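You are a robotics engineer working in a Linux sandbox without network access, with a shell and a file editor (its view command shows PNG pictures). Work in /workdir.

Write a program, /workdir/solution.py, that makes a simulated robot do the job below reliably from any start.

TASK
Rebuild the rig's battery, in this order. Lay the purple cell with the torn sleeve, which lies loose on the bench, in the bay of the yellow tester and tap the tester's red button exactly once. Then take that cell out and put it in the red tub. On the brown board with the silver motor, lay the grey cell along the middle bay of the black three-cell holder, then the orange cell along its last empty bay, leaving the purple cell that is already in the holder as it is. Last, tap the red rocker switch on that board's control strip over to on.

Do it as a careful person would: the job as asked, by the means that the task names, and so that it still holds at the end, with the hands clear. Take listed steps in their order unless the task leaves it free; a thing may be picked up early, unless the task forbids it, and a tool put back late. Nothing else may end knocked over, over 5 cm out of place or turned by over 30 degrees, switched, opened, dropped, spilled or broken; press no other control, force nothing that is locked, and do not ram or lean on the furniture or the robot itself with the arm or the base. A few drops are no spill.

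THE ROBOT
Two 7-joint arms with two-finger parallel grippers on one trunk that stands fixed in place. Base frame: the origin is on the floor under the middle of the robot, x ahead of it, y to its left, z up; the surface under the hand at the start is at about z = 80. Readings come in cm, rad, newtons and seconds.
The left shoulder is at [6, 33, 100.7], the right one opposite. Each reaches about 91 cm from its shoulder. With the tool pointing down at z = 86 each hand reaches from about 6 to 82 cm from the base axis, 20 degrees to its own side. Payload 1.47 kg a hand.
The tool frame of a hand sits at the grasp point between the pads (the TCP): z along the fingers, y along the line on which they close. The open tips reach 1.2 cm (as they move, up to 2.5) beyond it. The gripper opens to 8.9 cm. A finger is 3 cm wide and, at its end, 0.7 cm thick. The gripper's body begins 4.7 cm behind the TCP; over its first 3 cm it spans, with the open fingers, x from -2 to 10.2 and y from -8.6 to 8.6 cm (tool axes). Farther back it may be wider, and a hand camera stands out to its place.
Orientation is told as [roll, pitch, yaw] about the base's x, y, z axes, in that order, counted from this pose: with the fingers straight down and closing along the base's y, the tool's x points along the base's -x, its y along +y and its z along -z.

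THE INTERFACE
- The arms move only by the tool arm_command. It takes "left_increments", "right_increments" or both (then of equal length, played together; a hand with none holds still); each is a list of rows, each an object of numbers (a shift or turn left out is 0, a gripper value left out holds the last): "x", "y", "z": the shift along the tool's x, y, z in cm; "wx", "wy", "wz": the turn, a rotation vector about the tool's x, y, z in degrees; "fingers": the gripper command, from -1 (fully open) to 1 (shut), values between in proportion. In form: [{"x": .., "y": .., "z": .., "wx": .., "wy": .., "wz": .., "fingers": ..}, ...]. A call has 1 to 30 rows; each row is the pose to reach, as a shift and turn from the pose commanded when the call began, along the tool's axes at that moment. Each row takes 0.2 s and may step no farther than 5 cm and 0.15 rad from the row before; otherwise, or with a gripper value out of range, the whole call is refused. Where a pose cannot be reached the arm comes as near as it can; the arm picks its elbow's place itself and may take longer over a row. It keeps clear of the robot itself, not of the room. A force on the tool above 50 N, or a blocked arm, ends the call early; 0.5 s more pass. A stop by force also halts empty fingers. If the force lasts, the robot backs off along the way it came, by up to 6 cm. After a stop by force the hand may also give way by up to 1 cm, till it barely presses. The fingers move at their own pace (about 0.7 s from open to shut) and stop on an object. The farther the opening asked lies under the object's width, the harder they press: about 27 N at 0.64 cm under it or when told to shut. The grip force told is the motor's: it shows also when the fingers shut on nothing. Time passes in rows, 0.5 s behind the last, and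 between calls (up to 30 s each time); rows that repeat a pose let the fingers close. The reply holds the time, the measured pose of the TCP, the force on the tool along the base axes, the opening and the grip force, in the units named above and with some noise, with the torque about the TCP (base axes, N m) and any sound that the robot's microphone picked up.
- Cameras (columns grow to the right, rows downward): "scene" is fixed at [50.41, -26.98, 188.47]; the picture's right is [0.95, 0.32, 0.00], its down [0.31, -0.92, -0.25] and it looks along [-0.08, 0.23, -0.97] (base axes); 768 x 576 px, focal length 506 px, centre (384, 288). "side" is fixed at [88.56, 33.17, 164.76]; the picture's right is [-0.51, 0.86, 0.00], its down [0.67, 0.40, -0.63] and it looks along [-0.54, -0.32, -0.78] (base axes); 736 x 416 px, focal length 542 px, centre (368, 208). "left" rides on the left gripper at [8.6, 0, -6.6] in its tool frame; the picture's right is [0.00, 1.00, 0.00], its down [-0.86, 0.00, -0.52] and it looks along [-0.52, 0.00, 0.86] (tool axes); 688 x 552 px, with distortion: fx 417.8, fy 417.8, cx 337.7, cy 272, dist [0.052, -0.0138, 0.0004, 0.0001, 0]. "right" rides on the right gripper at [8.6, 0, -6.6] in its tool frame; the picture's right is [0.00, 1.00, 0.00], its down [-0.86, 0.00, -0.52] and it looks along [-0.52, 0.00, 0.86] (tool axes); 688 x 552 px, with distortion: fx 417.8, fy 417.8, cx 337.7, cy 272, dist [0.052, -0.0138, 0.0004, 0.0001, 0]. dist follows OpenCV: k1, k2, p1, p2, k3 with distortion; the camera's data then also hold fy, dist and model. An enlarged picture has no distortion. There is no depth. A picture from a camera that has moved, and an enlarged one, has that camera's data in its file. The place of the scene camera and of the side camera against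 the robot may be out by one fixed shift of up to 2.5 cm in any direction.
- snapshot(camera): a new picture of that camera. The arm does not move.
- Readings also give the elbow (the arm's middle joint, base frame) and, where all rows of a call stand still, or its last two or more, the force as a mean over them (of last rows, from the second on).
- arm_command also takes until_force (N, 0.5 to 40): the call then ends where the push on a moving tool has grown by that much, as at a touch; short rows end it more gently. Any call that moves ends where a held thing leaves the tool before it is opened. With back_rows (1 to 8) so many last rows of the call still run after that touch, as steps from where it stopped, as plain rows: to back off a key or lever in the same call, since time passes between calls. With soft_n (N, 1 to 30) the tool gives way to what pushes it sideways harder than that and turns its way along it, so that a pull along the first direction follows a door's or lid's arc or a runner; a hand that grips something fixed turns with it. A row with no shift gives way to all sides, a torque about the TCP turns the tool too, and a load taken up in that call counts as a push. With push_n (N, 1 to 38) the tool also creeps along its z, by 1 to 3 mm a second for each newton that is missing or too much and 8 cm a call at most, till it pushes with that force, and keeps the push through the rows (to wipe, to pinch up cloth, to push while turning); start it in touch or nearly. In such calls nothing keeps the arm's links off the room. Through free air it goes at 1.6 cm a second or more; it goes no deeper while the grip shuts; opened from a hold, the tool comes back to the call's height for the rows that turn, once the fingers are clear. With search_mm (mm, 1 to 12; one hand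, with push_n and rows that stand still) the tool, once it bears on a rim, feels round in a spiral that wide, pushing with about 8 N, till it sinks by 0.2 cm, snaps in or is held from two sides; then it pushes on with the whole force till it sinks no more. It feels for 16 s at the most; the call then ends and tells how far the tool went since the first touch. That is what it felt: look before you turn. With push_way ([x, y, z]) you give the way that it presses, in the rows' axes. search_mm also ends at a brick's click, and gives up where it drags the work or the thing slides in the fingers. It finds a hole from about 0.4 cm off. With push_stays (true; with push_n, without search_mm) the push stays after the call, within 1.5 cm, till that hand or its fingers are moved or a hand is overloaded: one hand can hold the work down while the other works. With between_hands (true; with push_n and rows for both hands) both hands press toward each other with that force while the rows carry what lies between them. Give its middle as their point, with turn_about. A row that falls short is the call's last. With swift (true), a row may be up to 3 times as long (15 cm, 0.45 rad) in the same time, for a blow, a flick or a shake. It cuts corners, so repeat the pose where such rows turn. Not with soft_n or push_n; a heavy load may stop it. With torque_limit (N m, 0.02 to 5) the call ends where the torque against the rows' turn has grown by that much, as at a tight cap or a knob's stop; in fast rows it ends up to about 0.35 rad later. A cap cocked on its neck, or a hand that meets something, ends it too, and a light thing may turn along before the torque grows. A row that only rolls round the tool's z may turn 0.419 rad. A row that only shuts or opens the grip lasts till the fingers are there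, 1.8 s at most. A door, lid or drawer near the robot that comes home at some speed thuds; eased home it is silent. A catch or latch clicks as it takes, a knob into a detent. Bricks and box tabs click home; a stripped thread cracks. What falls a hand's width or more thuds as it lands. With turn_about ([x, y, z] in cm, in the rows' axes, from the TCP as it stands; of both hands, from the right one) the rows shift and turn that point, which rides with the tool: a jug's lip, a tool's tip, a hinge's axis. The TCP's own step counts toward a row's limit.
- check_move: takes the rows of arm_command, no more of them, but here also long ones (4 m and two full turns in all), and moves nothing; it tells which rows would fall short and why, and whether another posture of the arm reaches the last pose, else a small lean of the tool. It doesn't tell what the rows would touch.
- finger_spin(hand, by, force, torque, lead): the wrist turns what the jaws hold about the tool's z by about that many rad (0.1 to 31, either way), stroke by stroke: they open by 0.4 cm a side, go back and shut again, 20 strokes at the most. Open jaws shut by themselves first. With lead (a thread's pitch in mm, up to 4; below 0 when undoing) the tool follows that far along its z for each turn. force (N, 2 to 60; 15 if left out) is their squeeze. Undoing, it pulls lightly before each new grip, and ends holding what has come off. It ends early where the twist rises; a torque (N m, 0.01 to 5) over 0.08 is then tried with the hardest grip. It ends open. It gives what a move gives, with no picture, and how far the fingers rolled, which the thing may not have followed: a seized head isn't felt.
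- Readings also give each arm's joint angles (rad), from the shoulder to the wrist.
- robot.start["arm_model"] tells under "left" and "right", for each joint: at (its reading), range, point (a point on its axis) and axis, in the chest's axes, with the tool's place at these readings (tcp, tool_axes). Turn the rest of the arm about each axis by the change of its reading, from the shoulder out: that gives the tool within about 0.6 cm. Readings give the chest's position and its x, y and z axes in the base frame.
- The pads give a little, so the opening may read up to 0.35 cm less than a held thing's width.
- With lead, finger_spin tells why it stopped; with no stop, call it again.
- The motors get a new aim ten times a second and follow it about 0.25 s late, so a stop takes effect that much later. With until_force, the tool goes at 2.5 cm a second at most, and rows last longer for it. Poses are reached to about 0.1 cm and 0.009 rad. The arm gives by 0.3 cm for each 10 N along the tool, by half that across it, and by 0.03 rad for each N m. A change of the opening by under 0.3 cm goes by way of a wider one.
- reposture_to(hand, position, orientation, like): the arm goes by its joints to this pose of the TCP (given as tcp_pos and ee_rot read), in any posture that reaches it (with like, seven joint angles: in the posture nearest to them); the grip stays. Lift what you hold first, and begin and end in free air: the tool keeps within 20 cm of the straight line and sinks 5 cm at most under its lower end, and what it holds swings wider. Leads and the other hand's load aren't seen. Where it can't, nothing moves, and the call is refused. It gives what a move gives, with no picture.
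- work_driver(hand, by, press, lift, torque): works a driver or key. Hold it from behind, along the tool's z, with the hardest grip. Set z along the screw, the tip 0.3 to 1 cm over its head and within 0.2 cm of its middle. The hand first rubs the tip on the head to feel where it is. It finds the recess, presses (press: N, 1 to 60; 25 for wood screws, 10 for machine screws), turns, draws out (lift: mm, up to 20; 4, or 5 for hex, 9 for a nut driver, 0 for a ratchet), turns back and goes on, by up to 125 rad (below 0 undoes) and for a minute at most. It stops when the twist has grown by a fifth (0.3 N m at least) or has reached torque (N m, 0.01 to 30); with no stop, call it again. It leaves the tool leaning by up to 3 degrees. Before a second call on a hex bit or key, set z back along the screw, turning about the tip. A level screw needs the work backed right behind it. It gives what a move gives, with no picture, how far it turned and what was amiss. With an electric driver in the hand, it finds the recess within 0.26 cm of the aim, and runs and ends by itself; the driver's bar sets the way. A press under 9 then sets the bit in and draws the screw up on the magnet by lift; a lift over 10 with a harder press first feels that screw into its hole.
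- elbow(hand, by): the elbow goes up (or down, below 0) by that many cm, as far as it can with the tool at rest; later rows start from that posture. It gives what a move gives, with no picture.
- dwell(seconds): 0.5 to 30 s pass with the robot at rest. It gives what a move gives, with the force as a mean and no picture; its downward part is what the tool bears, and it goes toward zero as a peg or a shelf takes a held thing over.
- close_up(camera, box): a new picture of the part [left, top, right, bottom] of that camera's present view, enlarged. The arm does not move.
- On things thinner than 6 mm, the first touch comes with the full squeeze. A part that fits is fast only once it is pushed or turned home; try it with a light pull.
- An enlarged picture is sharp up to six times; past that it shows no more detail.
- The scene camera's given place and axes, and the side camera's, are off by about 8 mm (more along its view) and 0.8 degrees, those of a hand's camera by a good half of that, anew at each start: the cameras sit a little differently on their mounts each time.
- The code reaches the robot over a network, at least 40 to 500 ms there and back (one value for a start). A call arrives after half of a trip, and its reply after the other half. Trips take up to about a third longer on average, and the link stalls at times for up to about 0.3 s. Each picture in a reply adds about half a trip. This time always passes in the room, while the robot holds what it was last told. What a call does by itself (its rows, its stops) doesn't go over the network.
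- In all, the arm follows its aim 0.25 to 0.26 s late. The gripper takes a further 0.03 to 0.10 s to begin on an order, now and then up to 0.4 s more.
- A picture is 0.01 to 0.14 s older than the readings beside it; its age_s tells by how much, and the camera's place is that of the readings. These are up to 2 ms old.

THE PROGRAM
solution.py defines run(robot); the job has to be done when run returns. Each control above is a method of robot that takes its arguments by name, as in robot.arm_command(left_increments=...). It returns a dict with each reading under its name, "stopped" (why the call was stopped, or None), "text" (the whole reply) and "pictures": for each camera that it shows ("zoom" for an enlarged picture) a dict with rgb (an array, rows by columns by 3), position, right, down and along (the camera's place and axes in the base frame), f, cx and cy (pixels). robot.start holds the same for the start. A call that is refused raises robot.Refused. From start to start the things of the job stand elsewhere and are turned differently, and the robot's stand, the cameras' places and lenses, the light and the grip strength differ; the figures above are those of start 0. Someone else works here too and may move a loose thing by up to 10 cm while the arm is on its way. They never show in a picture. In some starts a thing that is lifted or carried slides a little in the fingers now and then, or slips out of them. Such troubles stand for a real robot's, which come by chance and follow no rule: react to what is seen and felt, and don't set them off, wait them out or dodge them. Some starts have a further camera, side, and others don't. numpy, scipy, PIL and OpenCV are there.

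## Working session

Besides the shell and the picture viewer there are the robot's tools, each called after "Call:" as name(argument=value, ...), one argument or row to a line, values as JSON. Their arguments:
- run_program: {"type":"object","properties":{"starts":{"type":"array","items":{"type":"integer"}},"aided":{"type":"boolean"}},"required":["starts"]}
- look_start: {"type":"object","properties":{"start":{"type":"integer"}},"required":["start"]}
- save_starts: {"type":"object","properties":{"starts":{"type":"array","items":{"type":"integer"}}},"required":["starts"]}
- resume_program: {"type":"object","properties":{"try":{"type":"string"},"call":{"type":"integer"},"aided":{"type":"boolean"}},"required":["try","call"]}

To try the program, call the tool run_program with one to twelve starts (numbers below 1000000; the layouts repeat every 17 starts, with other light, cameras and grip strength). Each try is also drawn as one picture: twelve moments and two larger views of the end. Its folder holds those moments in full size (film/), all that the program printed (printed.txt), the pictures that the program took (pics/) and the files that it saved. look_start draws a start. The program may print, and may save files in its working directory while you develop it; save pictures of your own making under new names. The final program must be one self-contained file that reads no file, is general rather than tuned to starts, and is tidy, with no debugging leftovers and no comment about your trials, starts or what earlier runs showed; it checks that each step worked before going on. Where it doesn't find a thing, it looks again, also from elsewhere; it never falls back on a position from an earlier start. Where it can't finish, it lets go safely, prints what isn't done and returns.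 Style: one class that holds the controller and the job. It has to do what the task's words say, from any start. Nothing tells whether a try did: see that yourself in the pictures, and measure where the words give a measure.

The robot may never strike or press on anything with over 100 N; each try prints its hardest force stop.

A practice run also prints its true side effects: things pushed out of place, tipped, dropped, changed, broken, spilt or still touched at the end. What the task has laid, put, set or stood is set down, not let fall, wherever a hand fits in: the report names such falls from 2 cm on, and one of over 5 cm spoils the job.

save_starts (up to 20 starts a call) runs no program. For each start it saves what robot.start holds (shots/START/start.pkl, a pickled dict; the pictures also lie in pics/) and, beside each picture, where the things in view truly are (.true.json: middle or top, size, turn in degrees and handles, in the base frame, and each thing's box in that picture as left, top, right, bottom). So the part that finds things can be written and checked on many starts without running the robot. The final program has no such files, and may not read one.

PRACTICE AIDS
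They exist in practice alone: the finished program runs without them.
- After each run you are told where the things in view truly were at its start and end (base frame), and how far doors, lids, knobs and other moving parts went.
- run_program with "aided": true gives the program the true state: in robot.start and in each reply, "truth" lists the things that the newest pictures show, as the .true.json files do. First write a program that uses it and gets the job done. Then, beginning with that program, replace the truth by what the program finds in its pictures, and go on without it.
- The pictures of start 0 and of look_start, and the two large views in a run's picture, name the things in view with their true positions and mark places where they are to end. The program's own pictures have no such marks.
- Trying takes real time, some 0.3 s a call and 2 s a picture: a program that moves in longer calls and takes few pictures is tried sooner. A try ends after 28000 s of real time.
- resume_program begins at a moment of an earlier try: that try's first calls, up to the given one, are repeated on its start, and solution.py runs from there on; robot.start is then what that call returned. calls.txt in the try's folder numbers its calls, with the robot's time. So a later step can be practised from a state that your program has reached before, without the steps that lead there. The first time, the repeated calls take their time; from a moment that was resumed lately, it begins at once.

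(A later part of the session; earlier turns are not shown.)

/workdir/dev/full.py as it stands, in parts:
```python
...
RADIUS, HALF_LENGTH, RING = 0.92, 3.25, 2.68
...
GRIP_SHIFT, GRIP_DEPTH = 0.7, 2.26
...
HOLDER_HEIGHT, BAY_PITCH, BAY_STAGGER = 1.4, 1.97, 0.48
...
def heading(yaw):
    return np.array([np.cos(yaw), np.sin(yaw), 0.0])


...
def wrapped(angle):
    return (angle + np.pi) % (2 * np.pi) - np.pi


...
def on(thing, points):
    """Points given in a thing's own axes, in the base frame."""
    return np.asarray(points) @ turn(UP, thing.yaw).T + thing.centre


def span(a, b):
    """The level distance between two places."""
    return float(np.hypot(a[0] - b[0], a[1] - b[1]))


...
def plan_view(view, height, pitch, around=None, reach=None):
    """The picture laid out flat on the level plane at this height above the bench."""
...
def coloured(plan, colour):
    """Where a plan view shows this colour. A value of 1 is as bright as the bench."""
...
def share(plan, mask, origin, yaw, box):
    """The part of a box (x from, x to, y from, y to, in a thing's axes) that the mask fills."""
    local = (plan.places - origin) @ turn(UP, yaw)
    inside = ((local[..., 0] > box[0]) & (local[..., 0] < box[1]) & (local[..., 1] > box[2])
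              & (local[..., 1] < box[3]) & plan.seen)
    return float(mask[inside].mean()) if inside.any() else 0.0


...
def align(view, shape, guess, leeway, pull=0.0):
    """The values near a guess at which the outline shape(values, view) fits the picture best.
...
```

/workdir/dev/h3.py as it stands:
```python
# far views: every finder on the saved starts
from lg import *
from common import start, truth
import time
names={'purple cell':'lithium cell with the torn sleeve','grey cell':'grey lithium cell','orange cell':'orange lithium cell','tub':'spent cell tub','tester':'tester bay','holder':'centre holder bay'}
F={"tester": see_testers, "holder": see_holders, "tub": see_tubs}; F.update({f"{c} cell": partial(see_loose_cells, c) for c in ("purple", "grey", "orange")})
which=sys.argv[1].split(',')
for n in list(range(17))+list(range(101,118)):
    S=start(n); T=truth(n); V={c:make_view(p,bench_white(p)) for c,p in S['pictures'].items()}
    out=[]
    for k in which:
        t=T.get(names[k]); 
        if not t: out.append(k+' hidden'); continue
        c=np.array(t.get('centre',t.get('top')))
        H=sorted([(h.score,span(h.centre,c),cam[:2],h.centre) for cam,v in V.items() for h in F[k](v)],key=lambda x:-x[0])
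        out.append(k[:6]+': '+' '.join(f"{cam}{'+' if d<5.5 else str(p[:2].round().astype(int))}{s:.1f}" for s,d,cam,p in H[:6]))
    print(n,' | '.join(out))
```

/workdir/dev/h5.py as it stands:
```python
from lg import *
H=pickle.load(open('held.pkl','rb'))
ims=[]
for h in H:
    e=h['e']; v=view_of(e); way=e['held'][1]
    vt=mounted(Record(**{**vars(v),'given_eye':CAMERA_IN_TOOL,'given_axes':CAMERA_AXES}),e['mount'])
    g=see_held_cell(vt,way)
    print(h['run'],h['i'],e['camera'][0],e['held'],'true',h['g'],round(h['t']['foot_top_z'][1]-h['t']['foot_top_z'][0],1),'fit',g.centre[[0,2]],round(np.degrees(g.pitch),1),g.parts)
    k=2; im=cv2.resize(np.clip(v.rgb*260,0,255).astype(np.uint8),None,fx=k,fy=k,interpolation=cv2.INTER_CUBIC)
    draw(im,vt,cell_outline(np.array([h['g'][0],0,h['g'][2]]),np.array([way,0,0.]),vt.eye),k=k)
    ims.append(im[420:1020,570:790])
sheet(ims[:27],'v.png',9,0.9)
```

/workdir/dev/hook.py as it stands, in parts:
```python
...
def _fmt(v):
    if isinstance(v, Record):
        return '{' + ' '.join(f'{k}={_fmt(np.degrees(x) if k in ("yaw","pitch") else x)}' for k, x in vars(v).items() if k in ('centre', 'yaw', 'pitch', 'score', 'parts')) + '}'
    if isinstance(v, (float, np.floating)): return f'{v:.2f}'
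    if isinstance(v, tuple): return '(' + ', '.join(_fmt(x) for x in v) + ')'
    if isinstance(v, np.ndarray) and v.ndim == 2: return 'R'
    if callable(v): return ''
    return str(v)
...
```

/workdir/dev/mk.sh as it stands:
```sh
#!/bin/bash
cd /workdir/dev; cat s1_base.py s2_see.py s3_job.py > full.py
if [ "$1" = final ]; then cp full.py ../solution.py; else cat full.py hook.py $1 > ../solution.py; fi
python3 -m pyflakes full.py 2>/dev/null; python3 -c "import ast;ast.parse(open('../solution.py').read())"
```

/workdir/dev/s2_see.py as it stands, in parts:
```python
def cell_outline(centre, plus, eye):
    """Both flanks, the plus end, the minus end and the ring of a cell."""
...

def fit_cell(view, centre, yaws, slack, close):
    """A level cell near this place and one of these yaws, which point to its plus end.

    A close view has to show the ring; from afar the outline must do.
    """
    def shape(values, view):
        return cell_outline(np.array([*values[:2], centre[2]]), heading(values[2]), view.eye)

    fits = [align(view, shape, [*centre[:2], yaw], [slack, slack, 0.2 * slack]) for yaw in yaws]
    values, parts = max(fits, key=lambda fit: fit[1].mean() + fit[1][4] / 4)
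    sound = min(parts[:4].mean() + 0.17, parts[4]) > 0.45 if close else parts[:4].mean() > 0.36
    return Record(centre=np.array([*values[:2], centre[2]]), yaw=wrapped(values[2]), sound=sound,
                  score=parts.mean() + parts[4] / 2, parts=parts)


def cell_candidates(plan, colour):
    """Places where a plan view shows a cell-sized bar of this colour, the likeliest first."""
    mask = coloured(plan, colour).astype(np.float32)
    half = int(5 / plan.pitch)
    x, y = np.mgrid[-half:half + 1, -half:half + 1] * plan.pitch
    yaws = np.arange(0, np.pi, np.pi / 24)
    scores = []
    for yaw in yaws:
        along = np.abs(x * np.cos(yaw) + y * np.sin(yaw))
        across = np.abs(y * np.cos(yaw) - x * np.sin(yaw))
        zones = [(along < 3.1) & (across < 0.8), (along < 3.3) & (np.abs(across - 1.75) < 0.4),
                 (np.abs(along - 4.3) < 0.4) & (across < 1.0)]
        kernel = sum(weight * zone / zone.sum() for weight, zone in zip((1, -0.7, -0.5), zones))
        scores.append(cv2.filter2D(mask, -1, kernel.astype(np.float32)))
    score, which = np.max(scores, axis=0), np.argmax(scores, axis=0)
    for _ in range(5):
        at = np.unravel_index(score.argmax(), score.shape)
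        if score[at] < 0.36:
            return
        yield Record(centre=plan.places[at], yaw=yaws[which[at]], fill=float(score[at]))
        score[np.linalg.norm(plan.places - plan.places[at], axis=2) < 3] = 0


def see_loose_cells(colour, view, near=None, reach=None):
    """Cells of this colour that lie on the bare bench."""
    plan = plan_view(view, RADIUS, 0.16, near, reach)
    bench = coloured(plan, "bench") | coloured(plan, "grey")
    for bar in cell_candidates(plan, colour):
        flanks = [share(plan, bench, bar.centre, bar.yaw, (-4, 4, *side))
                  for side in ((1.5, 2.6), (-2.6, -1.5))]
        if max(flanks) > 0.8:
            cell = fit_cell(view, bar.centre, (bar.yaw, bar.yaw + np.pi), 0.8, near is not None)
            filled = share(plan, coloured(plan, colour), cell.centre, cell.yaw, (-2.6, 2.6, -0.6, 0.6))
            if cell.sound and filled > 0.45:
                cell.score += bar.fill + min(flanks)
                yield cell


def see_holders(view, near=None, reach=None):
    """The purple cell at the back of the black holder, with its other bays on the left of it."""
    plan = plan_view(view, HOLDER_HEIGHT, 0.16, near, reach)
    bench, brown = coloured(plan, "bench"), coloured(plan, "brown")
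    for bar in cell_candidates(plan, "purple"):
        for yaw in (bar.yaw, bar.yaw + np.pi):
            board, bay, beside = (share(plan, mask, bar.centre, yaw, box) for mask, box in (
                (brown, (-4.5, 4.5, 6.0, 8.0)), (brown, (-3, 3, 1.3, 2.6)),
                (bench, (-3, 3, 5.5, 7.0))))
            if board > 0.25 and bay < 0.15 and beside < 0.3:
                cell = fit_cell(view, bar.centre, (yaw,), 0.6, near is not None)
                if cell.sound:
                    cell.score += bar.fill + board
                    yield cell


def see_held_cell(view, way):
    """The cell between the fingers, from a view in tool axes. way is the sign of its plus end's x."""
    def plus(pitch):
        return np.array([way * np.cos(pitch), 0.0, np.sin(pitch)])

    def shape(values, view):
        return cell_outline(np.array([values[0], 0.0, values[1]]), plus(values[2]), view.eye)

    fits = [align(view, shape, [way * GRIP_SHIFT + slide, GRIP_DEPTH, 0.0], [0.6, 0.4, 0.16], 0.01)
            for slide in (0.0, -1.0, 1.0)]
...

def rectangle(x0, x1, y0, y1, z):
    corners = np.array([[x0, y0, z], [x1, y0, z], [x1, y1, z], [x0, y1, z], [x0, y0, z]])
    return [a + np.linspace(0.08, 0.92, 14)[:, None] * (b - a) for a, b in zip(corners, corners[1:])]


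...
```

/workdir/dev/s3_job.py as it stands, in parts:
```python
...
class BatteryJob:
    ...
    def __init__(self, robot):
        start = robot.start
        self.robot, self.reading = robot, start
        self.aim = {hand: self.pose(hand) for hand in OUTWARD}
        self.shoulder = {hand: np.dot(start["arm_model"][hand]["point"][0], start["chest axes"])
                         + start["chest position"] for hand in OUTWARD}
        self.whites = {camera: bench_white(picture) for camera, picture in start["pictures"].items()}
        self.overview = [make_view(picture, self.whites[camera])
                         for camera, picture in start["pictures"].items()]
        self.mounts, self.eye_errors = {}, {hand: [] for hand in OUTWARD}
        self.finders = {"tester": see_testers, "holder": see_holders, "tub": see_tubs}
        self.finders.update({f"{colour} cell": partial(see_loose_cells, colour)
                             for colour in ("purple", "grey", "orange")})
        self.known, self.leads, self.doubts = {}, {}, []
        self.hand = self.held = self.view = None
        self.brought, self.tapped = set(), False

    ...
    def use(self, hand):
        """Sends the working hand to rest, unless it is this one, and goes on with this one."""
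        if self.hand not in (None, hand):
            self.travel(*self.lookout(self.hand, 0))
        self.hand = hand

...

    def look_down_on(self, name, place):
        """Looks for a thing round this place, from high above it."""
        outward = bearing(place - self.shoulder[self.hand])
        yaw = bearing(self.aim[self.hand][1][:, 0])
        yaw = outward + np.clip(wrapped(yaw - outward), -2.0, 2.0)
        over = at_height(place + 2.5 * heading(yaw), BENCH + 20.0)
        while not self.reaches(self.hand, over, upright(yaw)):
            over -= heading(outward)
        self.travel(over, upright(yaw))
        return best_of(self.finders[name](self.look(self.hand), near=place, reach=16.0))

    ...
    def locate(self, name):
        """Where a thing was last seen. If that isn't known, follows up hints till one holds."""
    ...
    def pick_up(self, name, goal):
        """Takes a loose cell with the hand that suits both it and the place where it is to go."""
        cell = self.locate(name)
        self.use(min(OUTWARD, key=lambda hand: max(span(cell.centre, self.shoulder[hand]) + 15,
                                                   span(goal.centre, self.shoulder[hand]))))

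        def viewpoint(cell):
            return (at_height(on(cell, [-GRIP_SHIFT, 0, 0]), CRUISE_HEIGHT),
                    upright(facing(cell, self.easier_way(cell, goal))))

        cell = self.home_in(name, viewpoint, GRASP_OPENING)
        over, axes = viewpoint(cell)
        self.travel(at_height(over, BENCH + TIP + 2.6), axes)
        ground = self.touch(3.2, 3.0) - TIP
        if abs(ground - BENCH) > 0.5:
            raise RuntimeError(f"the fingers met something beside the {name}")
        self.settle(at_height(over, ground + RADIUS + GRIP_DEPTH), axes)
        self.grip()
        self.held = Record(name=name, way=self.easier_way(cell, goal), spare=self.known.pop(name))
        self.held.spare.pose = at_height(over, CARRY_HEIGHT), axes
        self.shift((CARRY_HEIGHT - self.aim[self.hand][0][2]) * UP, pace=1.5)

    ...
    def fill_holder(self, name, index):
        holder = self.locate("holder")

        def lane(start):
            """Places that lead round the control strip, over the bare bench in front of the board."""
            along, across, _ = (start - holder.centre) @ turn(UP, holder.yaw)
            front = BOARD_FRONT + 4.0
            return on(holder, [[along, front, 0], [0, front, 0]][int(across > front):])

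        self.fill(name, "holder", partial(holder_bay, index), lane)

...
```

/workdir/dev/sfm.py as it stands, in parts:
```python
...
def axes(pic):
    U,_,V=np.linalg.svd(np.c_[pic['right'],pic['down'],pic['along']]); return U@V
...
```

View /workdir/dev/v.png

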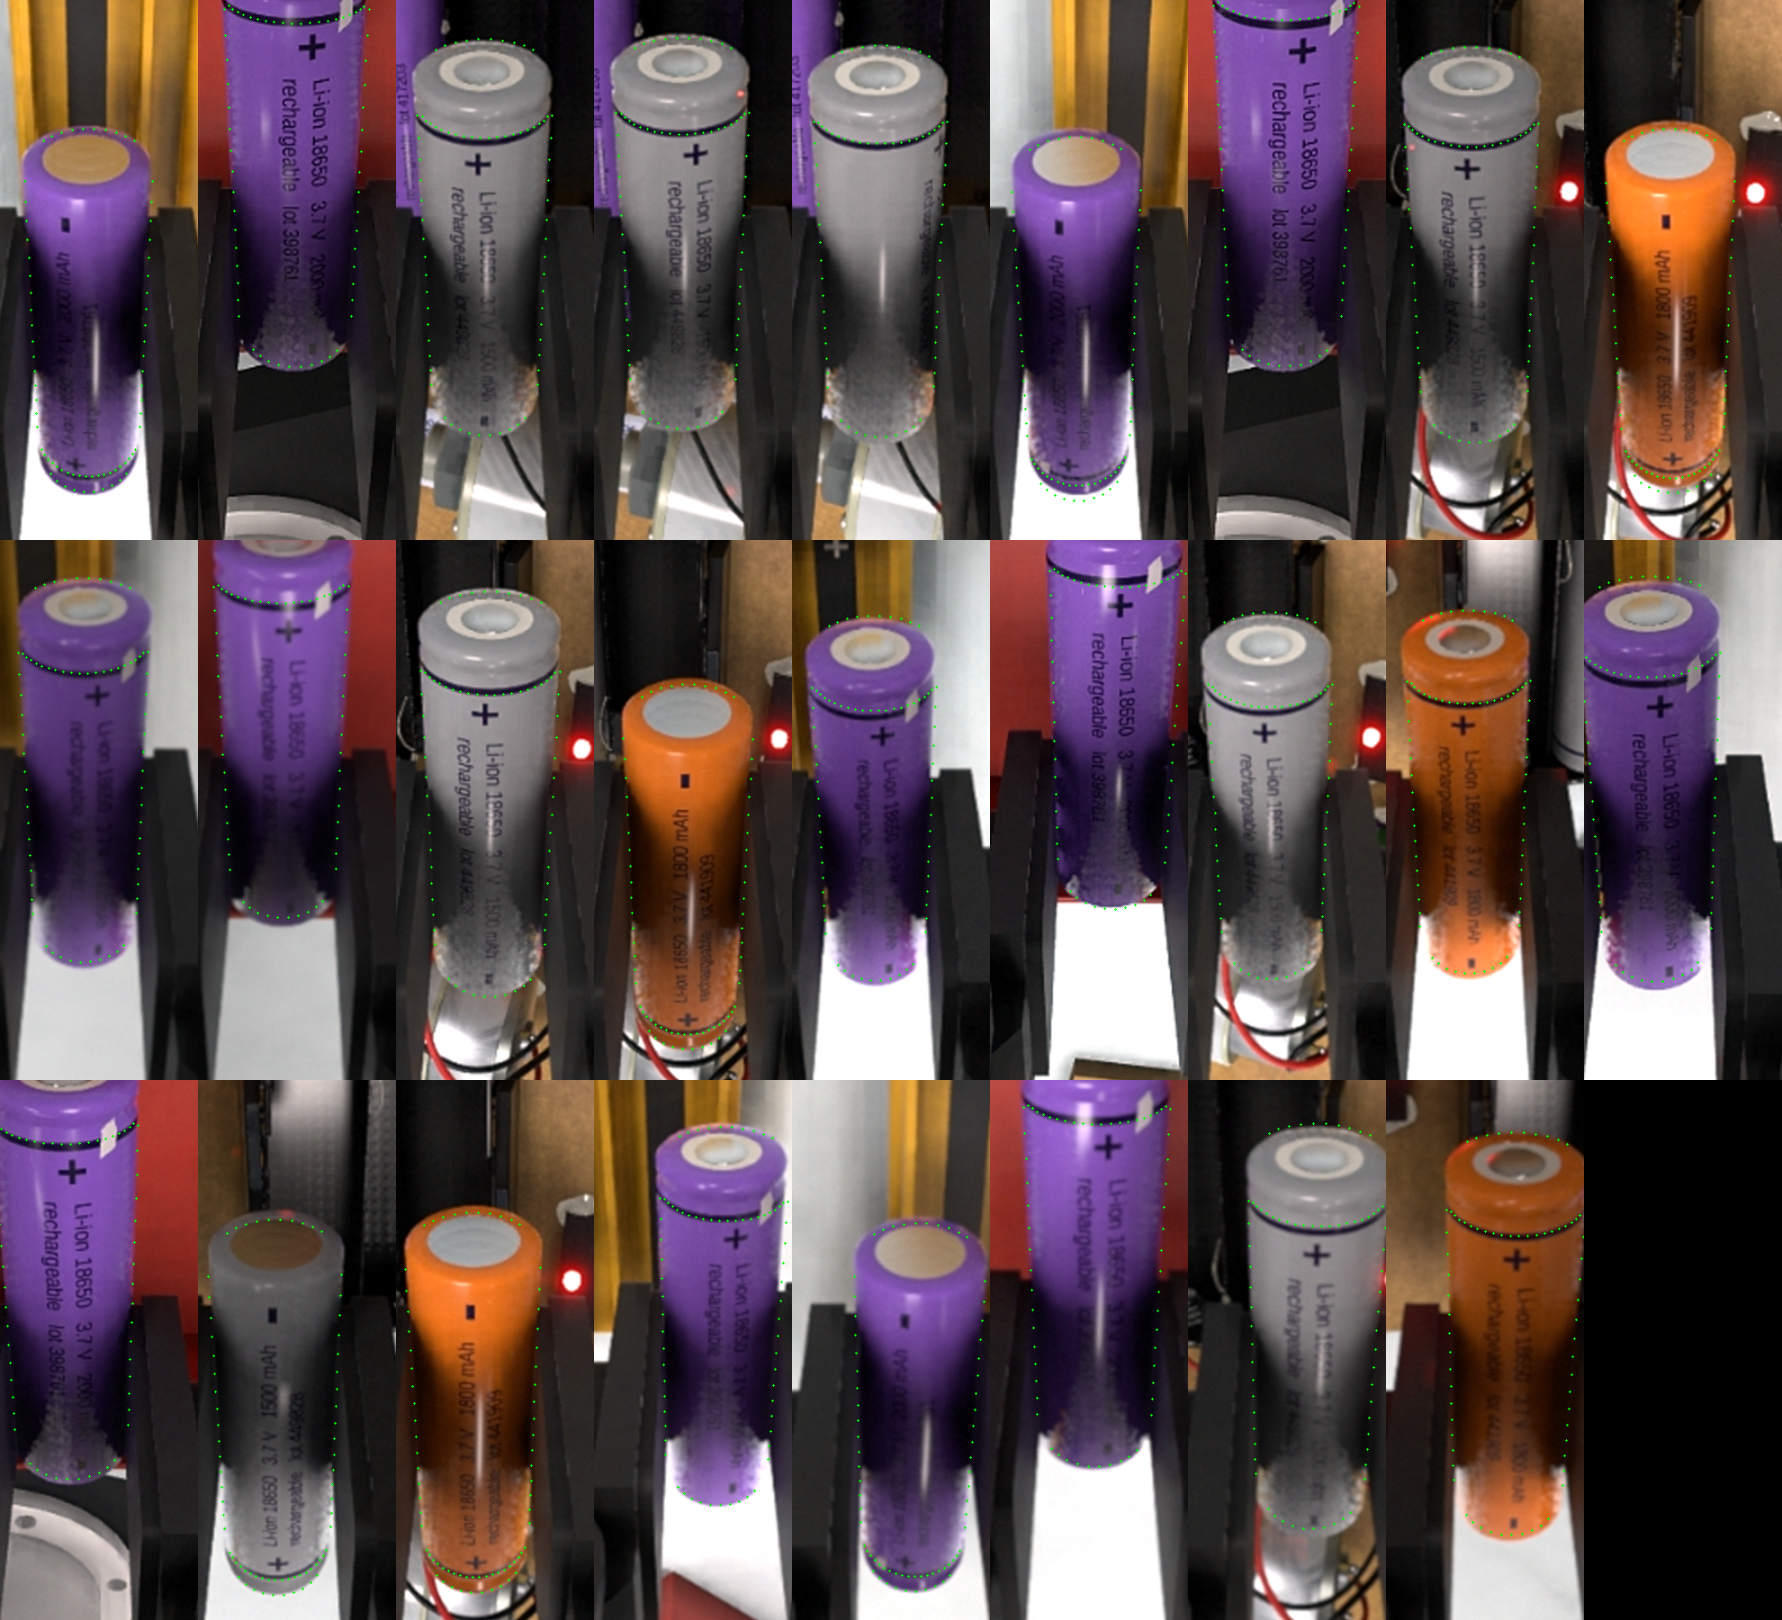

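```bash
cd /workdir/dev; python3 - <<'E'
s=open('s2_see.py').read()
a=s.index('def fit_cell'); b=s.index('def cell_candidates')
s=s[:a]+'''def fit_cell(view, centre, yaws, slack):
    """A level cell near this place and one of these yaws, which point to its plus end."""
    def shape(values, view):
        return cell_outline(np.array([*values[:2], centre[2]]), heading(values[2]), view.eye)

    fits = [align(view, shape, [*centre[:2], yaw], [slack, slack, 0.2 * slack]) for yaw in yaws]
    values, parts = max(fits, key=lambda fit: fit[1].mean() + fit[1][4] / 4)
    return Record(centre=np.array([*values[:2], centre[2]]), yaw=wrapped(values[2]),
                  outline=parts[:4].mean(), ring=parts[4], score=parts.mean() + parts[4] / 2)


'''+s[b:]
a=s.index('def see_loose_cells'); b=s.index('def rectangle')
s=s[:a]+'''def see_loose_cells(colour, view, near=None, reach=None):
    """Cells of this colour that lie on the bare bench.

    Shadows look much like the grey cell, so from near by it has to show its ring.
    """
    plan = plan_view(view, RADIUS, 0.16, near, reach)
    bench, sleeve = coloured(plan, "bench") | coloured(plan, "grey"), coloured(plan, colour)
    least_ring = 0.45 if colour == "grey" and near is not None else 0.0
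    for bar in cell_candidates(plan, colour):
        flanks = [share(plan, bench, bar.centre, bar.yaw, (-4, 4, *side))
                  for side in ((1.5, 4.2), (-4.2, -1.5))]
        if max(flanks) > 0.75:
            cell = fit_cell(view, bar.centre, (bar.yaw, bar.yaw + np.pi), 0.8)
            filled = share(plan, sleeve, cell.centre, cell.yaw, (-2.6, 2.6, -0.6, 0.6))
            if cell.outline > 0.27 and cell.ring >= least_ring and filled > 0.45:
                cell.score += bar.fill + min(flanks)
                yield cell


def see_holders(view, near=None, reach=None):
    """The purple cell at the back of the black holder, with its other bays on the left of it."""
    plan = plan_view(view, HOLDER_HEIGHT, 0.16, near, reach)
    bench, brown = coloured(plan, "bench"), coloured(plan, "brown")
    for bar in cell_candidates(plan, "purple"):
        for yaw in (bar.yaw, bar.yaw + np.pi):
            board, bay, beside = (share(plan, mask, bar.centre, yaw, box) for mask, box in (
                (brown, (-4.5, 4.5, 6.0, 8.0)), (brown, (-3, 3, 1.3, 2.6)),
                (bench, (-3, 3, 5.5, 7.0))))
            if board > 0.25 and bay < 0.15 and beside < 0.3:
                cell = fit_cell(view, bar.centre, (yaw,), 0.6)
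                if cell.outline > 0.36 and (near is None or cell.ring > 0.3):
                    cell.score += bar.fill + board
                    yield cell


def see_held_cell(view, way):
    """The cell between the fingers, from a view in tool axes. way is the sign of its plus end's x."""
    def plus(pitch):
        return np.array([way * np.cos(pitch), 0.0, np.sin(pitch)])

    def shape(values, view):
        return cell_outline(np.array([values[0], 0.0, values[1]]), plus(values[2]), view.eye)

    fits = [align(view, shape, [way * GRIP_SHIFT + slide, GRIP_DEPTH, 0.0], [0.6, 0.4, 0.16],
                  pull=[0.0, 0.12, 0.12]) for slide in (0.0, -1.0, 1.0)]
    values, parts = max(fits, key=lambda fit: fit[1].mean())
    return Record(centre=np.array([values[0], 0.0, values[1]]), plus=plus(values[2]),
                  pitch=values[2], score=parts.mean(), parts=parts)


'''+s[b:]
open('s2_see.py','w').write(s)
s=open('s3_job.py').read()
s=s.replace('''        self.finders = {"tester": see_testers, "holder": see_holders, "tub": see_tubs}
        self.finders.update({f"{colour} cell": partial(see_loose_cells, colour)
''','''        self.finders = {"tester": see_testers, "holder": see_holders, "tub": see_tubs}
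        self.finders.update({f"{colour} cell": partial(self.see_spare_cells, colour)
''')
s=s.replace('''    def look_down_on(self''','''    def see_spare_cells(self, colour, view, near=None, reach=None):
        """Loose cells, leaving out whatever lies in the holder."""
        middle = on(self.known["holder"], [0, BAY_PITCH, 0])
        return [cell for cell in see_loose_cells(colour, view, near, reach)
                if span(cell.centre, middle) > 6]

    def look_down_on(self''')
s=s.replace('''        cell = self.locate(name)
        self.use(min(''','''        self.locate("holder")
        cell = self.locate(name)
        self.use(min(''')
open('s3_job.py','w').write(s)
s=open('hook.py').read()
s=s.replace("'score', 'parts'","'score', 'parts', 'ring', 'outline'")
open('hook.py','w').write(s)
E
./mk.sh; python3 h5.py | cut -c1-130; python3 h3.py 'purple cell,grey cell,orange cell,holder'
```

```text
017_start0 15 l ('purple cell', -1) true [-0.75 -0.02  2.22] 1.9 fit [-0.72  2.22] -1.6 [0.51 0.5  0.81 0.69 0.41]
017_start0 20 r ('purple cell', 1) true [ 1.71 -0.02  2.42] 2.0 fit [1.74 2.33] 1.0 [0.34 0.49 0.62 0.79 0.76]
017_start0 25 l ('grey cell', 1) true [0.74 0.03 2.23] 2.3 fit [0.74 2.16] -0.3 [0.46 0.44 0.81 0.5  0.8 ]
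017_start0 41 l ('grey cell', 1) true [ 0.69 -0.01  2.38] 2.5 fit [0.81 2.25] 0.0 [0.43 0.48 0.83 0.51 0.79]
017_start0 81 l ('grey cell', 1) true [0.62 0.02 2.28] 2.1 fit [0.66 2.15] 0.7 [0.46 0.44 0.77 0.49 0.76]
018_start0 15 l ('purple cell', -1) true [-0.83 -0.02  2.21] 1.9 fit [-0.78  2.34] -1.0 [0.49 0.56 0.8  0.56 0.4 ]
018_start0 20 r ('purple cell', 1) true [ 1.73 -0.01  2.35] 1.9 fit [1.7  2.29] 0.3 [0.4  0.48 0.63 0.79 0.79]
018_start0 25 l ('grey cell', 1) true [ 0.64 -0.05  2.27] 2.2 fit [0.66 2.25] 0.3 [0.46 0.46 0.82 0.41 0.87]
018_start0 28 l ('orange cell', -1) true [-0.74 -0.01  2.29] 2.1 fit [-0.6   2.32] -0.0 [0.55 0.57 0.68 0.77 0.52]
019_start1 15 r ('purple cell', 1) true [0.85 0.04 2.3 ] 1.8 fit [0.87 2.21] 0.5 [0.53 0.53 0.6  0.66 0.67]
019_start1 22 r ('purple cell', 1) true [ 1.8  -0.01  2.43] 2.0 fit [1.83 2.25] 0.3 [0.45 0.46 0.49 0.68 0.68]
019_start1 27 l ('grey cell', 1) true [ 0.82 -0.04  2.19] 2.3 fit [0.85 2.21] 0.2 [0.37 0.52 0.8  0.38 0.88]
019_start1 30 l ('orange cell', -1) true [-0.81 -0.01  2.34] 2.1 fit [-0.69  2.32] -0.4 [0.53 0.43 0.61 0.76 0.47]
019_start2 96 l ('purple cell', 1) true [ 0.68 -0.02  2.24] 2.0 fit [0.7  2.12] -0.7 [0.4  0.54 0.6  0.68 0.61]
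019_start2 101 r ('purple cell', 1) true [1.77 0.06 2.36] 2.0 fit [1.77 2.42] 1.5 [0.28 0.47 0.47 0.71 0.71]
019_start2 106 l ('grey cell', 1) true [0.76 0.01 2.22] 2.3 fit [0.74 2.2 ] -1.3 [0.41 0.46 0.81 0.31 0.66]
019_start2 109 l ('orange cell', 1) true [ 0.71 -0.08  2.37] 2.1 fit [0.79 2.23] 0.0 [0.57 0.42 0.62 0.67 0.69]
019_start3 15 r ('purple cell', 1) true [ 0.76 -0.01  2.36] 1.9 fit [0.73 2.25] 0.2 [0.54 0.63 0.67 0.69 0.78]
019_start3 24 r ('purple cell', 1) true [ 1.74 -0.    2.39] 2.0 fit [1.74 2.3 ] 0.3 [0.52 0.46 0.57 0.71 0.78]
019_start3 29 l ('grey cell', -1) true [-0.86  0.    2.32] 2.2 fit [-0.73  2.34] -1.5 [0.44 0.48 0.69 0.6  0.58]
019_start3 32 l ('orange cell', -1) true [-0.69  0.01  2.26] 2.1 fit [-0.6   2.27] -1.3 [0.49 0.53 0.66 0.77 0.44]
019_start4 15 r ('purple cell', 1) true [0.73 0.04 2.19] 1.9 fit [0.64 2.3 ] 1.3 [0.4  0.58 0.47 0.68 0.7 ]
019_start6 15 l ('purple cell', -1) true [-0.79 -0.03  2.25] 1.9 fit [-0.7   2.26] -1.3 [0.54 0.46 0.78 0.55 0.31]
019_start6 20 r ('purple cell', 1) true [1.57 0.01 2.38] 2.0 fit [1.64 2.3 ] 0.3 [0.36 0.42 0.41 0.76 0.76]
019_start6 25 l ('grey cell', 1) true [0.84 0.03 2.28] 2.1 fit [0.82 2.16] 0.5 [0.42 0.53 0.71 0.42 0.84]
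019_start6 28 l ('orange cell', 1) true [0.72 0.03 2.25] 2.2 fit [0.72 2.2 ] 0.5 [0.39 0.4  0.64 0.64 0.79]
0 purple: sc+3.0 si+3.0 le+3.0 ri+2.6 si[70 -2]2.2 sc[69 -1]2.1 | grey c: sc+2.9 si+2.8 le+2.8 sc[ 25 -17]2.6 si[ 72 -14]2.6 sc[27 53]2.5 | orange: si+3.0 le+3.0 sc+2.4 si[ 75 -25]2.2 sc[ 80 -19]1.8 | holder: sc+2.8 ri+2.6 sc+2.6 si+2.6 si+1.5
1 purple: si+3.0 sc+2.8 ri+2.7 le+2.7 si[77  6]2.4 sc[78  5]2.1 | grey c: sc+3.1 le+2.8 si[12 21]2.7 si+2.6 sc[23 23]2.4 sc[ 19 -13]2.1 | orange: le+3.1 si+2.8 ri+2.8 sc+2.6 | holder: sc+2.7 ri+2.7 le+2.5 sc+2.5 si+2.4 si+2.0
2 purple: ri+2.9 si+2.9 sc+2.9 le+2.8 si[77  2]2.2 ri+1.6 | grey c: sc+2.9 sc[ 41 -14]2.7 si+2.7 le+2.7 sc+2.6 sc[42 52]2.4 | orange: ri+3.1 sc+3.0 le+2.9 si+2.5 ri+1.7 | holder: sc+2.9 si+2.8 ri+2.5 sc+2.5 si+2.1 si+1.8
3 purple: ri+3.0 sc+3.0 si+2.9 si[ 82 -40]2.7 le+2.7 sc[64  2]2.4 | grey c: ri+2.6 sc+2.5 si+2.5 si[ 85 -40]2.3 le+2.2 sc[ 14 -20]1.5 | orange: sc+3.1 le+3.0 si+2.9 si[ 73 -26]2.5 | holder: sc+2.9 si+2.6 si+2.6 le+2.5 sc+2.3 ri+2.2
4 purple: si+3.1 sc+3.0 le+2.9 ri+2.7 le[67  5]1.4 | grey c: sc+3.1 si+3.0 le+2.8 si[ 81 -17]2.6 si[ 79 -10]2.3 sc[ 29 -29]2.3 | orange: si+3.1 sc+3.0 le+2.7 | holder: sc+2.9 si+2.7 le+2.5 sc+2.5 si+2.5 ri+2.4
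5 purple: si+2.9 sc+2.9 si[67  9]2.3 si+1.9 ri[ 87 -27]1.5 | grey c: si+3.0 sc+3.0 ri+2.6 sc[47 35]2.5 sc[48 -9]2.3 sc[ 49 -18]2.2 | orange: si+3.1 sc+2.9 le+2.8 sc[ 78 -10]1.7 ri[87 -9]1.5 | holder: sc+2.9 si+2.9 ri+2.8 sc+2.5 le+2.5 si+2.2
6 purple: si+3.1 sc+3.0 le+2.8 ri+2.7 si[70  7]2.1 le[63  9]1.5 | grey c: sc+3.1 si+2.7 le+2.7 sc[31 27]2.6 si[ 73 -11]2.5 sc[ 19 -14]2.2 | orange: sc+3.1 ri+2.8 si+2.6 | holder: sc+3.0 si+2.7 ri+2.5 si+2.0
7 purple: si+3.1 sc+3.0 si[72  2]2.9 le+2.9 ri+2.7 sc[72  5]2.2 | grey c: si+2.8 sc[ 73 -31]2.7 sc[ 38 -29]2.6 si[ 37 -71]2.5 sc[22 30]2.1 sc[ 25 -35]1.9 | orange: sc+3.1 si+3.0 le+2.9 | holder: sc+3.0 sc+2.9 si+2.7 si+2.6 le+2.6 si+1.7
8 purple: si+3.0 ri+2.8 le+2.8 sc+2.8 si[65  2]2.8 le[ 85 -34]2.6 | grey c: si+3.0 sc[29 10]2.7 sc[19  8]2.3 sc[ 19 -15]2.2 si[ 72 -14]1.8 si[ 32 -67]1.8 | orange: si+2.9 sc+2.2 | holder: si+2.9 sc+2.8 le+2.7 sc+2.6 ri+2.6 sc+1.5
9 purple: si+3.1 ri+2.9 sc+2.8 le+2.7 sc[73 -3]2.1 sc[74 -6]1.5 | grey c: si+3.0 sc+2.9 sc[36 15]2.8 le+2.7 ri+2.7 si[ 73 -16]2.3 | orange: si+3.0 sc+2.9 le+2.8 sc[ 84 -22]1.7 | holder: si+2.8 sc+2.7 ri+2.6 le+2.4 sc+2.2 le+1.5
10 purple: si+3.0 si[67  2]2.9 le+2.9 sc+2.9 si[ 85 -37]2.8 ri+2.8 | grey c: sc+2.8 si+2.7 sc[42  7]2.6 le+2.6 sc[ 40 -30]2.5 ri+2.5 | orange: sc+3.0 si+3.0 le+2.4 le[ 88 -25]1.2 | holder: sc+2.8 si+2.7 le+2.6 sc+2.4 si+2.4 ri+1.9
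11 purple: si+3.0 le+2.9 sc+2.8 sc[69  5]2.7 sc[ 86 -33]2.6 le[ 87 -35]1.5 | grey c: sc[ 43 -26]2.8 si+2.6 sc[17 47]2.6 sc[44 15]2.6 le[67 -4]2.1 le[73 -7]2.0 | orange: si+2.9 sc+2.9 ri+2.7 le+2.6 si+1.9 | holder: le+2.7 sc+2.7 si+2.6 sc+2.1 ri+1.8 sc[68  7]1.7
12 purple: si+3.0 le+3.0 sc+2.9 ri+2.7 si[72  7]2.5 sc[72 10]2.2 | grey c: si+3.0 sc+2.8 le+2.7 si[75 -5]2.7 sc[25 44]2.6 si[82 -4]2.5 | orange: si+3.1 sc+2.9 le+2.9 ri+2.9 si[ 78 -18]2.3 ri+1.7 | holder: sc+2.9 si+2.7 ri+2.6 le+2.6 sc+2.6 le+1.5
13 purple: si[71  6]2.8 sc[71  5]2.7 sc+2.5 si+2.4 si[25 14]1.9 si+1.8 | grey c: sc+2.9 si+2.7 le+2.6 sc[28 17]2.5 sc[15 39]2.2 sc[ 22 -17]2.2 | orange: sc+3.0 le+2.9 si+2.8 ri[ 84 -17]1.2 | holder: sc+2.7 si+2.7 ri+2.5 sc+2.3 le+2.3 ri+1.5
14 purple: sc+3.0 le+2.9 si+2.8 si[72 -1]2.4 si[72 -4]2.0 le[63 11]1.5 | grey c: si+3.0 sc+2.9 le+2.7 si[ 74 -13]2.7 si[ 82 -12]2.6 sc[20 52]2.5 | orange: sc+3.0 le+3.0 si+2.9 ri+2.8 | holder: sc+2.8 le+2.6 si+2.5 ri+2.5 sc+2.3 le+1.6
15 purple: si+2.9 ri+2.9 sc+2.9 le+2.8 sc[69  1]2.7 sc[ 86 -37]2.7 | grey c: sc+2.8 si+2.7 le+2.6 si[78 45]2.2 le[72 -4]2.2 ri[72 -6]2.1 | orange: ri+2.9 sc+2.9 le+2.8 si+2.5 ri[ 84 -17]1.2 | holder: si+2.6 sc+2.5 le+2.5 ri+2.4 si+2.1 sc+2.0
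16 purple: sc+2.9 le+2.8 si+2.8 ri+2.8 si[72  2]2.3 sc[72  4]2.1 | grey c: sc+2.8 si+2.7 le+2.6 si[ 75 -10]2.6 ri+2.5 si[ 37 -69]2.4 | orange: le+3.0 sc+2.9 ri+2.9 si+2.7 si[ 78 -21]2.5 si[ 78 -23]2.2 | holder: sc+2.8 si+2.5 le+2.5 ri+2.5 sc+2.2 sc+1.6
101 purple: si+3.0 le+2.8 sc[71  3]2.6 sc+2.6 ri+2.6 si[70  3]2.2 | grey c: si+2.9 sc+2.9 le+2.6 si[71 -7]2.4 sc[ 17 -18]2.1 le[71 -5]2.1 | orange: le+3.1 ri+3.0 sc+3.0 si+3.0 sc+1.8 | holder: sc+2.7 si+2.7 ri+2.5 le+2.5 sc+2.2 si+2.0
102 purple: sc+3.1 si+3.1 ri+2.8 le+2.8 si[69 -2]2.2 sc[71 -3]2.2 | grey c: sc+2.9 le+2.7 sc[24 37]2.6 si[39 12]2.1 sc[84 26]2.1 sc[17 10]2.0 | orange: sc+2.9 si+2.9 le+2.9 | holder: sc+2.8 si+2.8 ri+2.6 le+2.5 sc+2.3 si+2.1
103 purple: si+2.9 ri+2.8 sc+2.8 le+2.3 si[76  2]2.2 si+1.8 | grey c: sc+3.1 si+2.9 le+2.8 sc[ 35 -33]2.6 sc[ 34 -13]2.5 si[ 16 -30]2.1 | orange: si+3.0 ri+3.0 sc+3.0 le+2.4 | holder: sc+2.9 si+2.8 sc+2.4 le+2.1
104 purple: sc+2.9 si+2.9 ri+2.8 le+2.8 si[78  5]2.3 sc[79  1]2.2 | grey c: sc+2.9 si+2.8 le+2.7 si[78 -5]2.5 sc[ 16 -22]2.1 ri[76 -4]1.8 | orange: ri+3.0 sc+3.0 le+2.8 si+2.7 | holder: si+2.9 sc+2.8 ri+2.4 le+2.4 si+2.1 si[79  8]1.4
105 purple: si+2.9 ri+2.8 sc+2.7 si[ 84 -38]2.7 le+2.7 sc[65  3]2.6 | grey c: le+2.6 si+2.5 sc+2.5 le[ 70 -25]2.4 ri[65 -8]2.2 ri+2.2 | orange: le+2.9 sc+2.9 si+2.9 si[ 81 -27]2.5 | holder: sc+2.7 le+2.6 ri+2.5 sc+2.5 si+2.4 si+2.4
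106 purple: si+3.0 sc+2.9 sc[74 -5]2.8 ri+2.8 si[75 -4]2.1 si[75 -7]1.3 | grey c: sc+2.9 le+2.9 si+2.9 ri+2.5 si[86 36]2.3 le[83 40]2.2 | orange: sc+2.9 le+2.9 si+2.6 | holder: si+2.7 sc+2.6 ri+2.4 le+2.2 sc+2.1 si+2.1
107 purple: sc+3.0 si[ 84 -31]2.8 si+2.8 si[66  8]2.4 ri[ 88 -32]1.7 le[58 14]1.5 | grey c: si+3.0 sc+2.7 sc[44 32]2.6 ri+2.6 si[69 -5]2.4 sc[35 43]2.4 | orange: sc+3.0 si+3.0 le+2.9 si[ 75 -20]2.2 | holder: sc+2.9 si+2.7 ri+2.7 si+2.7 sc+2.6 le+1.9
108 purple: si+3.1 si[70  1]3.0 sc+2.9 le+2.9 ri+2.8 sc[73  3]2.2 | grey c: si+2.9 sc+2.8 le+2.8 si[ 80 -10]2.3 le[ 84 -32]1.9 si[23  2]1.5 | orange: si+3.1 ri+2.9 le+2.8 sc+2.7 si[ 77 -24]2.2 | holder: sc+2.8 si+2.7 ri+2.6 le+2.6 sc+2.2 sc+1.6
109 purple: si+3.1 sc+2.9 le+2.9 sc[72  1]2.8 ri+2.7 si+1.9 | grey c: sc[40 15]2.6 le+2.5 sc[ 35 -24]2.3 sc[31 21]2.2 sc[ 69 -64]1.4 | orange: si+3.0 sc+3.0 le+2.9 si+2.0 ri[ 84 -16]1.1 | holder: sc+2.8 si+2.7 le+2.5 ri+2.1 sc+2.1 sc+1.7
110 purple: si+3.1 sc+2.8 ri+2.7 si[ 86 -36]2.7 le+2.7 si[69  2]2.4 | grey c: sc+2.9 si+2.9 ri+2.7 si[ 35 -70]2.6 sc[30 17]2.6 sc[ 27 -19]2.6 | orange: si+2.8 sc+2.6 si[ 76 -24]2.5 le+2.2 | holder: sc+2.7 si+2.6 sc+2.5 le+2.4 ri+2.4 si+2.4
111 purple: sc+3.0 si+2.9 si[71 -6]2.8 le+2.8 sc[70 -4]2.1 si[71 -9]1.6 | grey c: sc+3.0 si+2.8 sc[ 27 -20]2.8 le+2.7 sc[28 -1]2.7 si[ 74 -18]2.6 | orange: le+2.9 si+2.8 sc+2.6 si[ 77 -30]2.2 | holder: sc+2.6 si+2.6 sc+2.5 ri+2.5 le+2.5 si+1.6
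112 purple: sc+3.0 si+3.0 le+2.9 sc[ 84 -36]2.7 si[65  2]2.2 ri[ 89 -33]1.5 | grey c: sc+2.8 si+2.7 sc[ 47 -12]2.6 le[ 70 -24]2.4 si[ 67 -12]2.3 sc[ 86 -37]2.3 | orange: si+2.9 sc+2.9 le+2.1 sc[60 54]2.0 si[ 67 -18]1.7 | holder: sc+2.9 si+2.7 le+2.6 sc+2.5 ri+2.1 si+1.8
113 purple: si[69  0]3.0 si+2.9 sc+2.9 le+2.9 ri[ 86 -36]1.8 ri[ 89 -33]1.5 | grey c: sc+2.9 si+2.7 sc[38 20]2.6 sc[ 46 -25]2.6 si[ 72 -13]2.5 si[ 36 -71]2.3 | orange: sc+3.0 ri+2.7 si+2.6 le+2.6 si[ 76 -21]2.4 si[ 76 -23]2.3 | holder: sc+2.9 ri+2.8 le+2.6 si+2.5 sc+2.5 si[69 -3]1.7
114 purple: le+3.0 sc+3.0 si+2.9 ri+2.8 sc[72  6]2.8 sc[72  4]2.0 | grey c: sc+3.0 si+2.9 le+2.8 si[75 -7]2.5 ri[ 84 -25]2.1 si[72  0]2.1 | orange: sc+3.0 si+3.0 ri+3.0 le+2.9 ri+1.7 | holder: sc+2.8 le+2.6 si+2.6 si+2.6 sc+2.4 ri+2.2
115 purple: sc+2.9 si+2.5 si[71  4]2.3 sc[73  2]2.2 si+2.1 | grey c: si+2.9 sc+2.8 ri+2.7 le+2.7 ri[82 41]2.1 sc[ 20 -14]1.7 | orange: le+2.9 sc+2.9 si+2.8 | holder: si+2.8 sc+2.8 ri+2.7 sc+2.5 le+2.2 si+2.0
116 purple: si+3.0 sc[70  0]2.5 sc+2.3 si[70  2]2.2 le[62 10]1.5 si[70 -1]1.3 | grey c: sc+2.9 le+2.6 sc[27 24]2.5 sc[ 20 -19]2.1 sc[ 19 -18]2.1 si[28  0]2.1 | orange: sc+3.0 ri+3.0 si+2.9 | holder: sc+2.9 si+2.8 sc+2.6 ri+2.6 si+2.2 sc[72 -3]1.7
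117 purple: si+3.1 sc+3.0 si[70  1]2.9 ri+2.7 le+2.3 sc[71  3]2.2 | grey c: sc+2.9 si+2.8 sc[29 25]2.6 le+2.6 sc[ 21 -19]2.2 sc[ 76 -16]1.1 | orange: sc+3.0 si+3.0 ri+2.8 le+2.7 | holder: sc+3.1 sc+2.9 si+2.8 ri+2.5 ri+1.3
```

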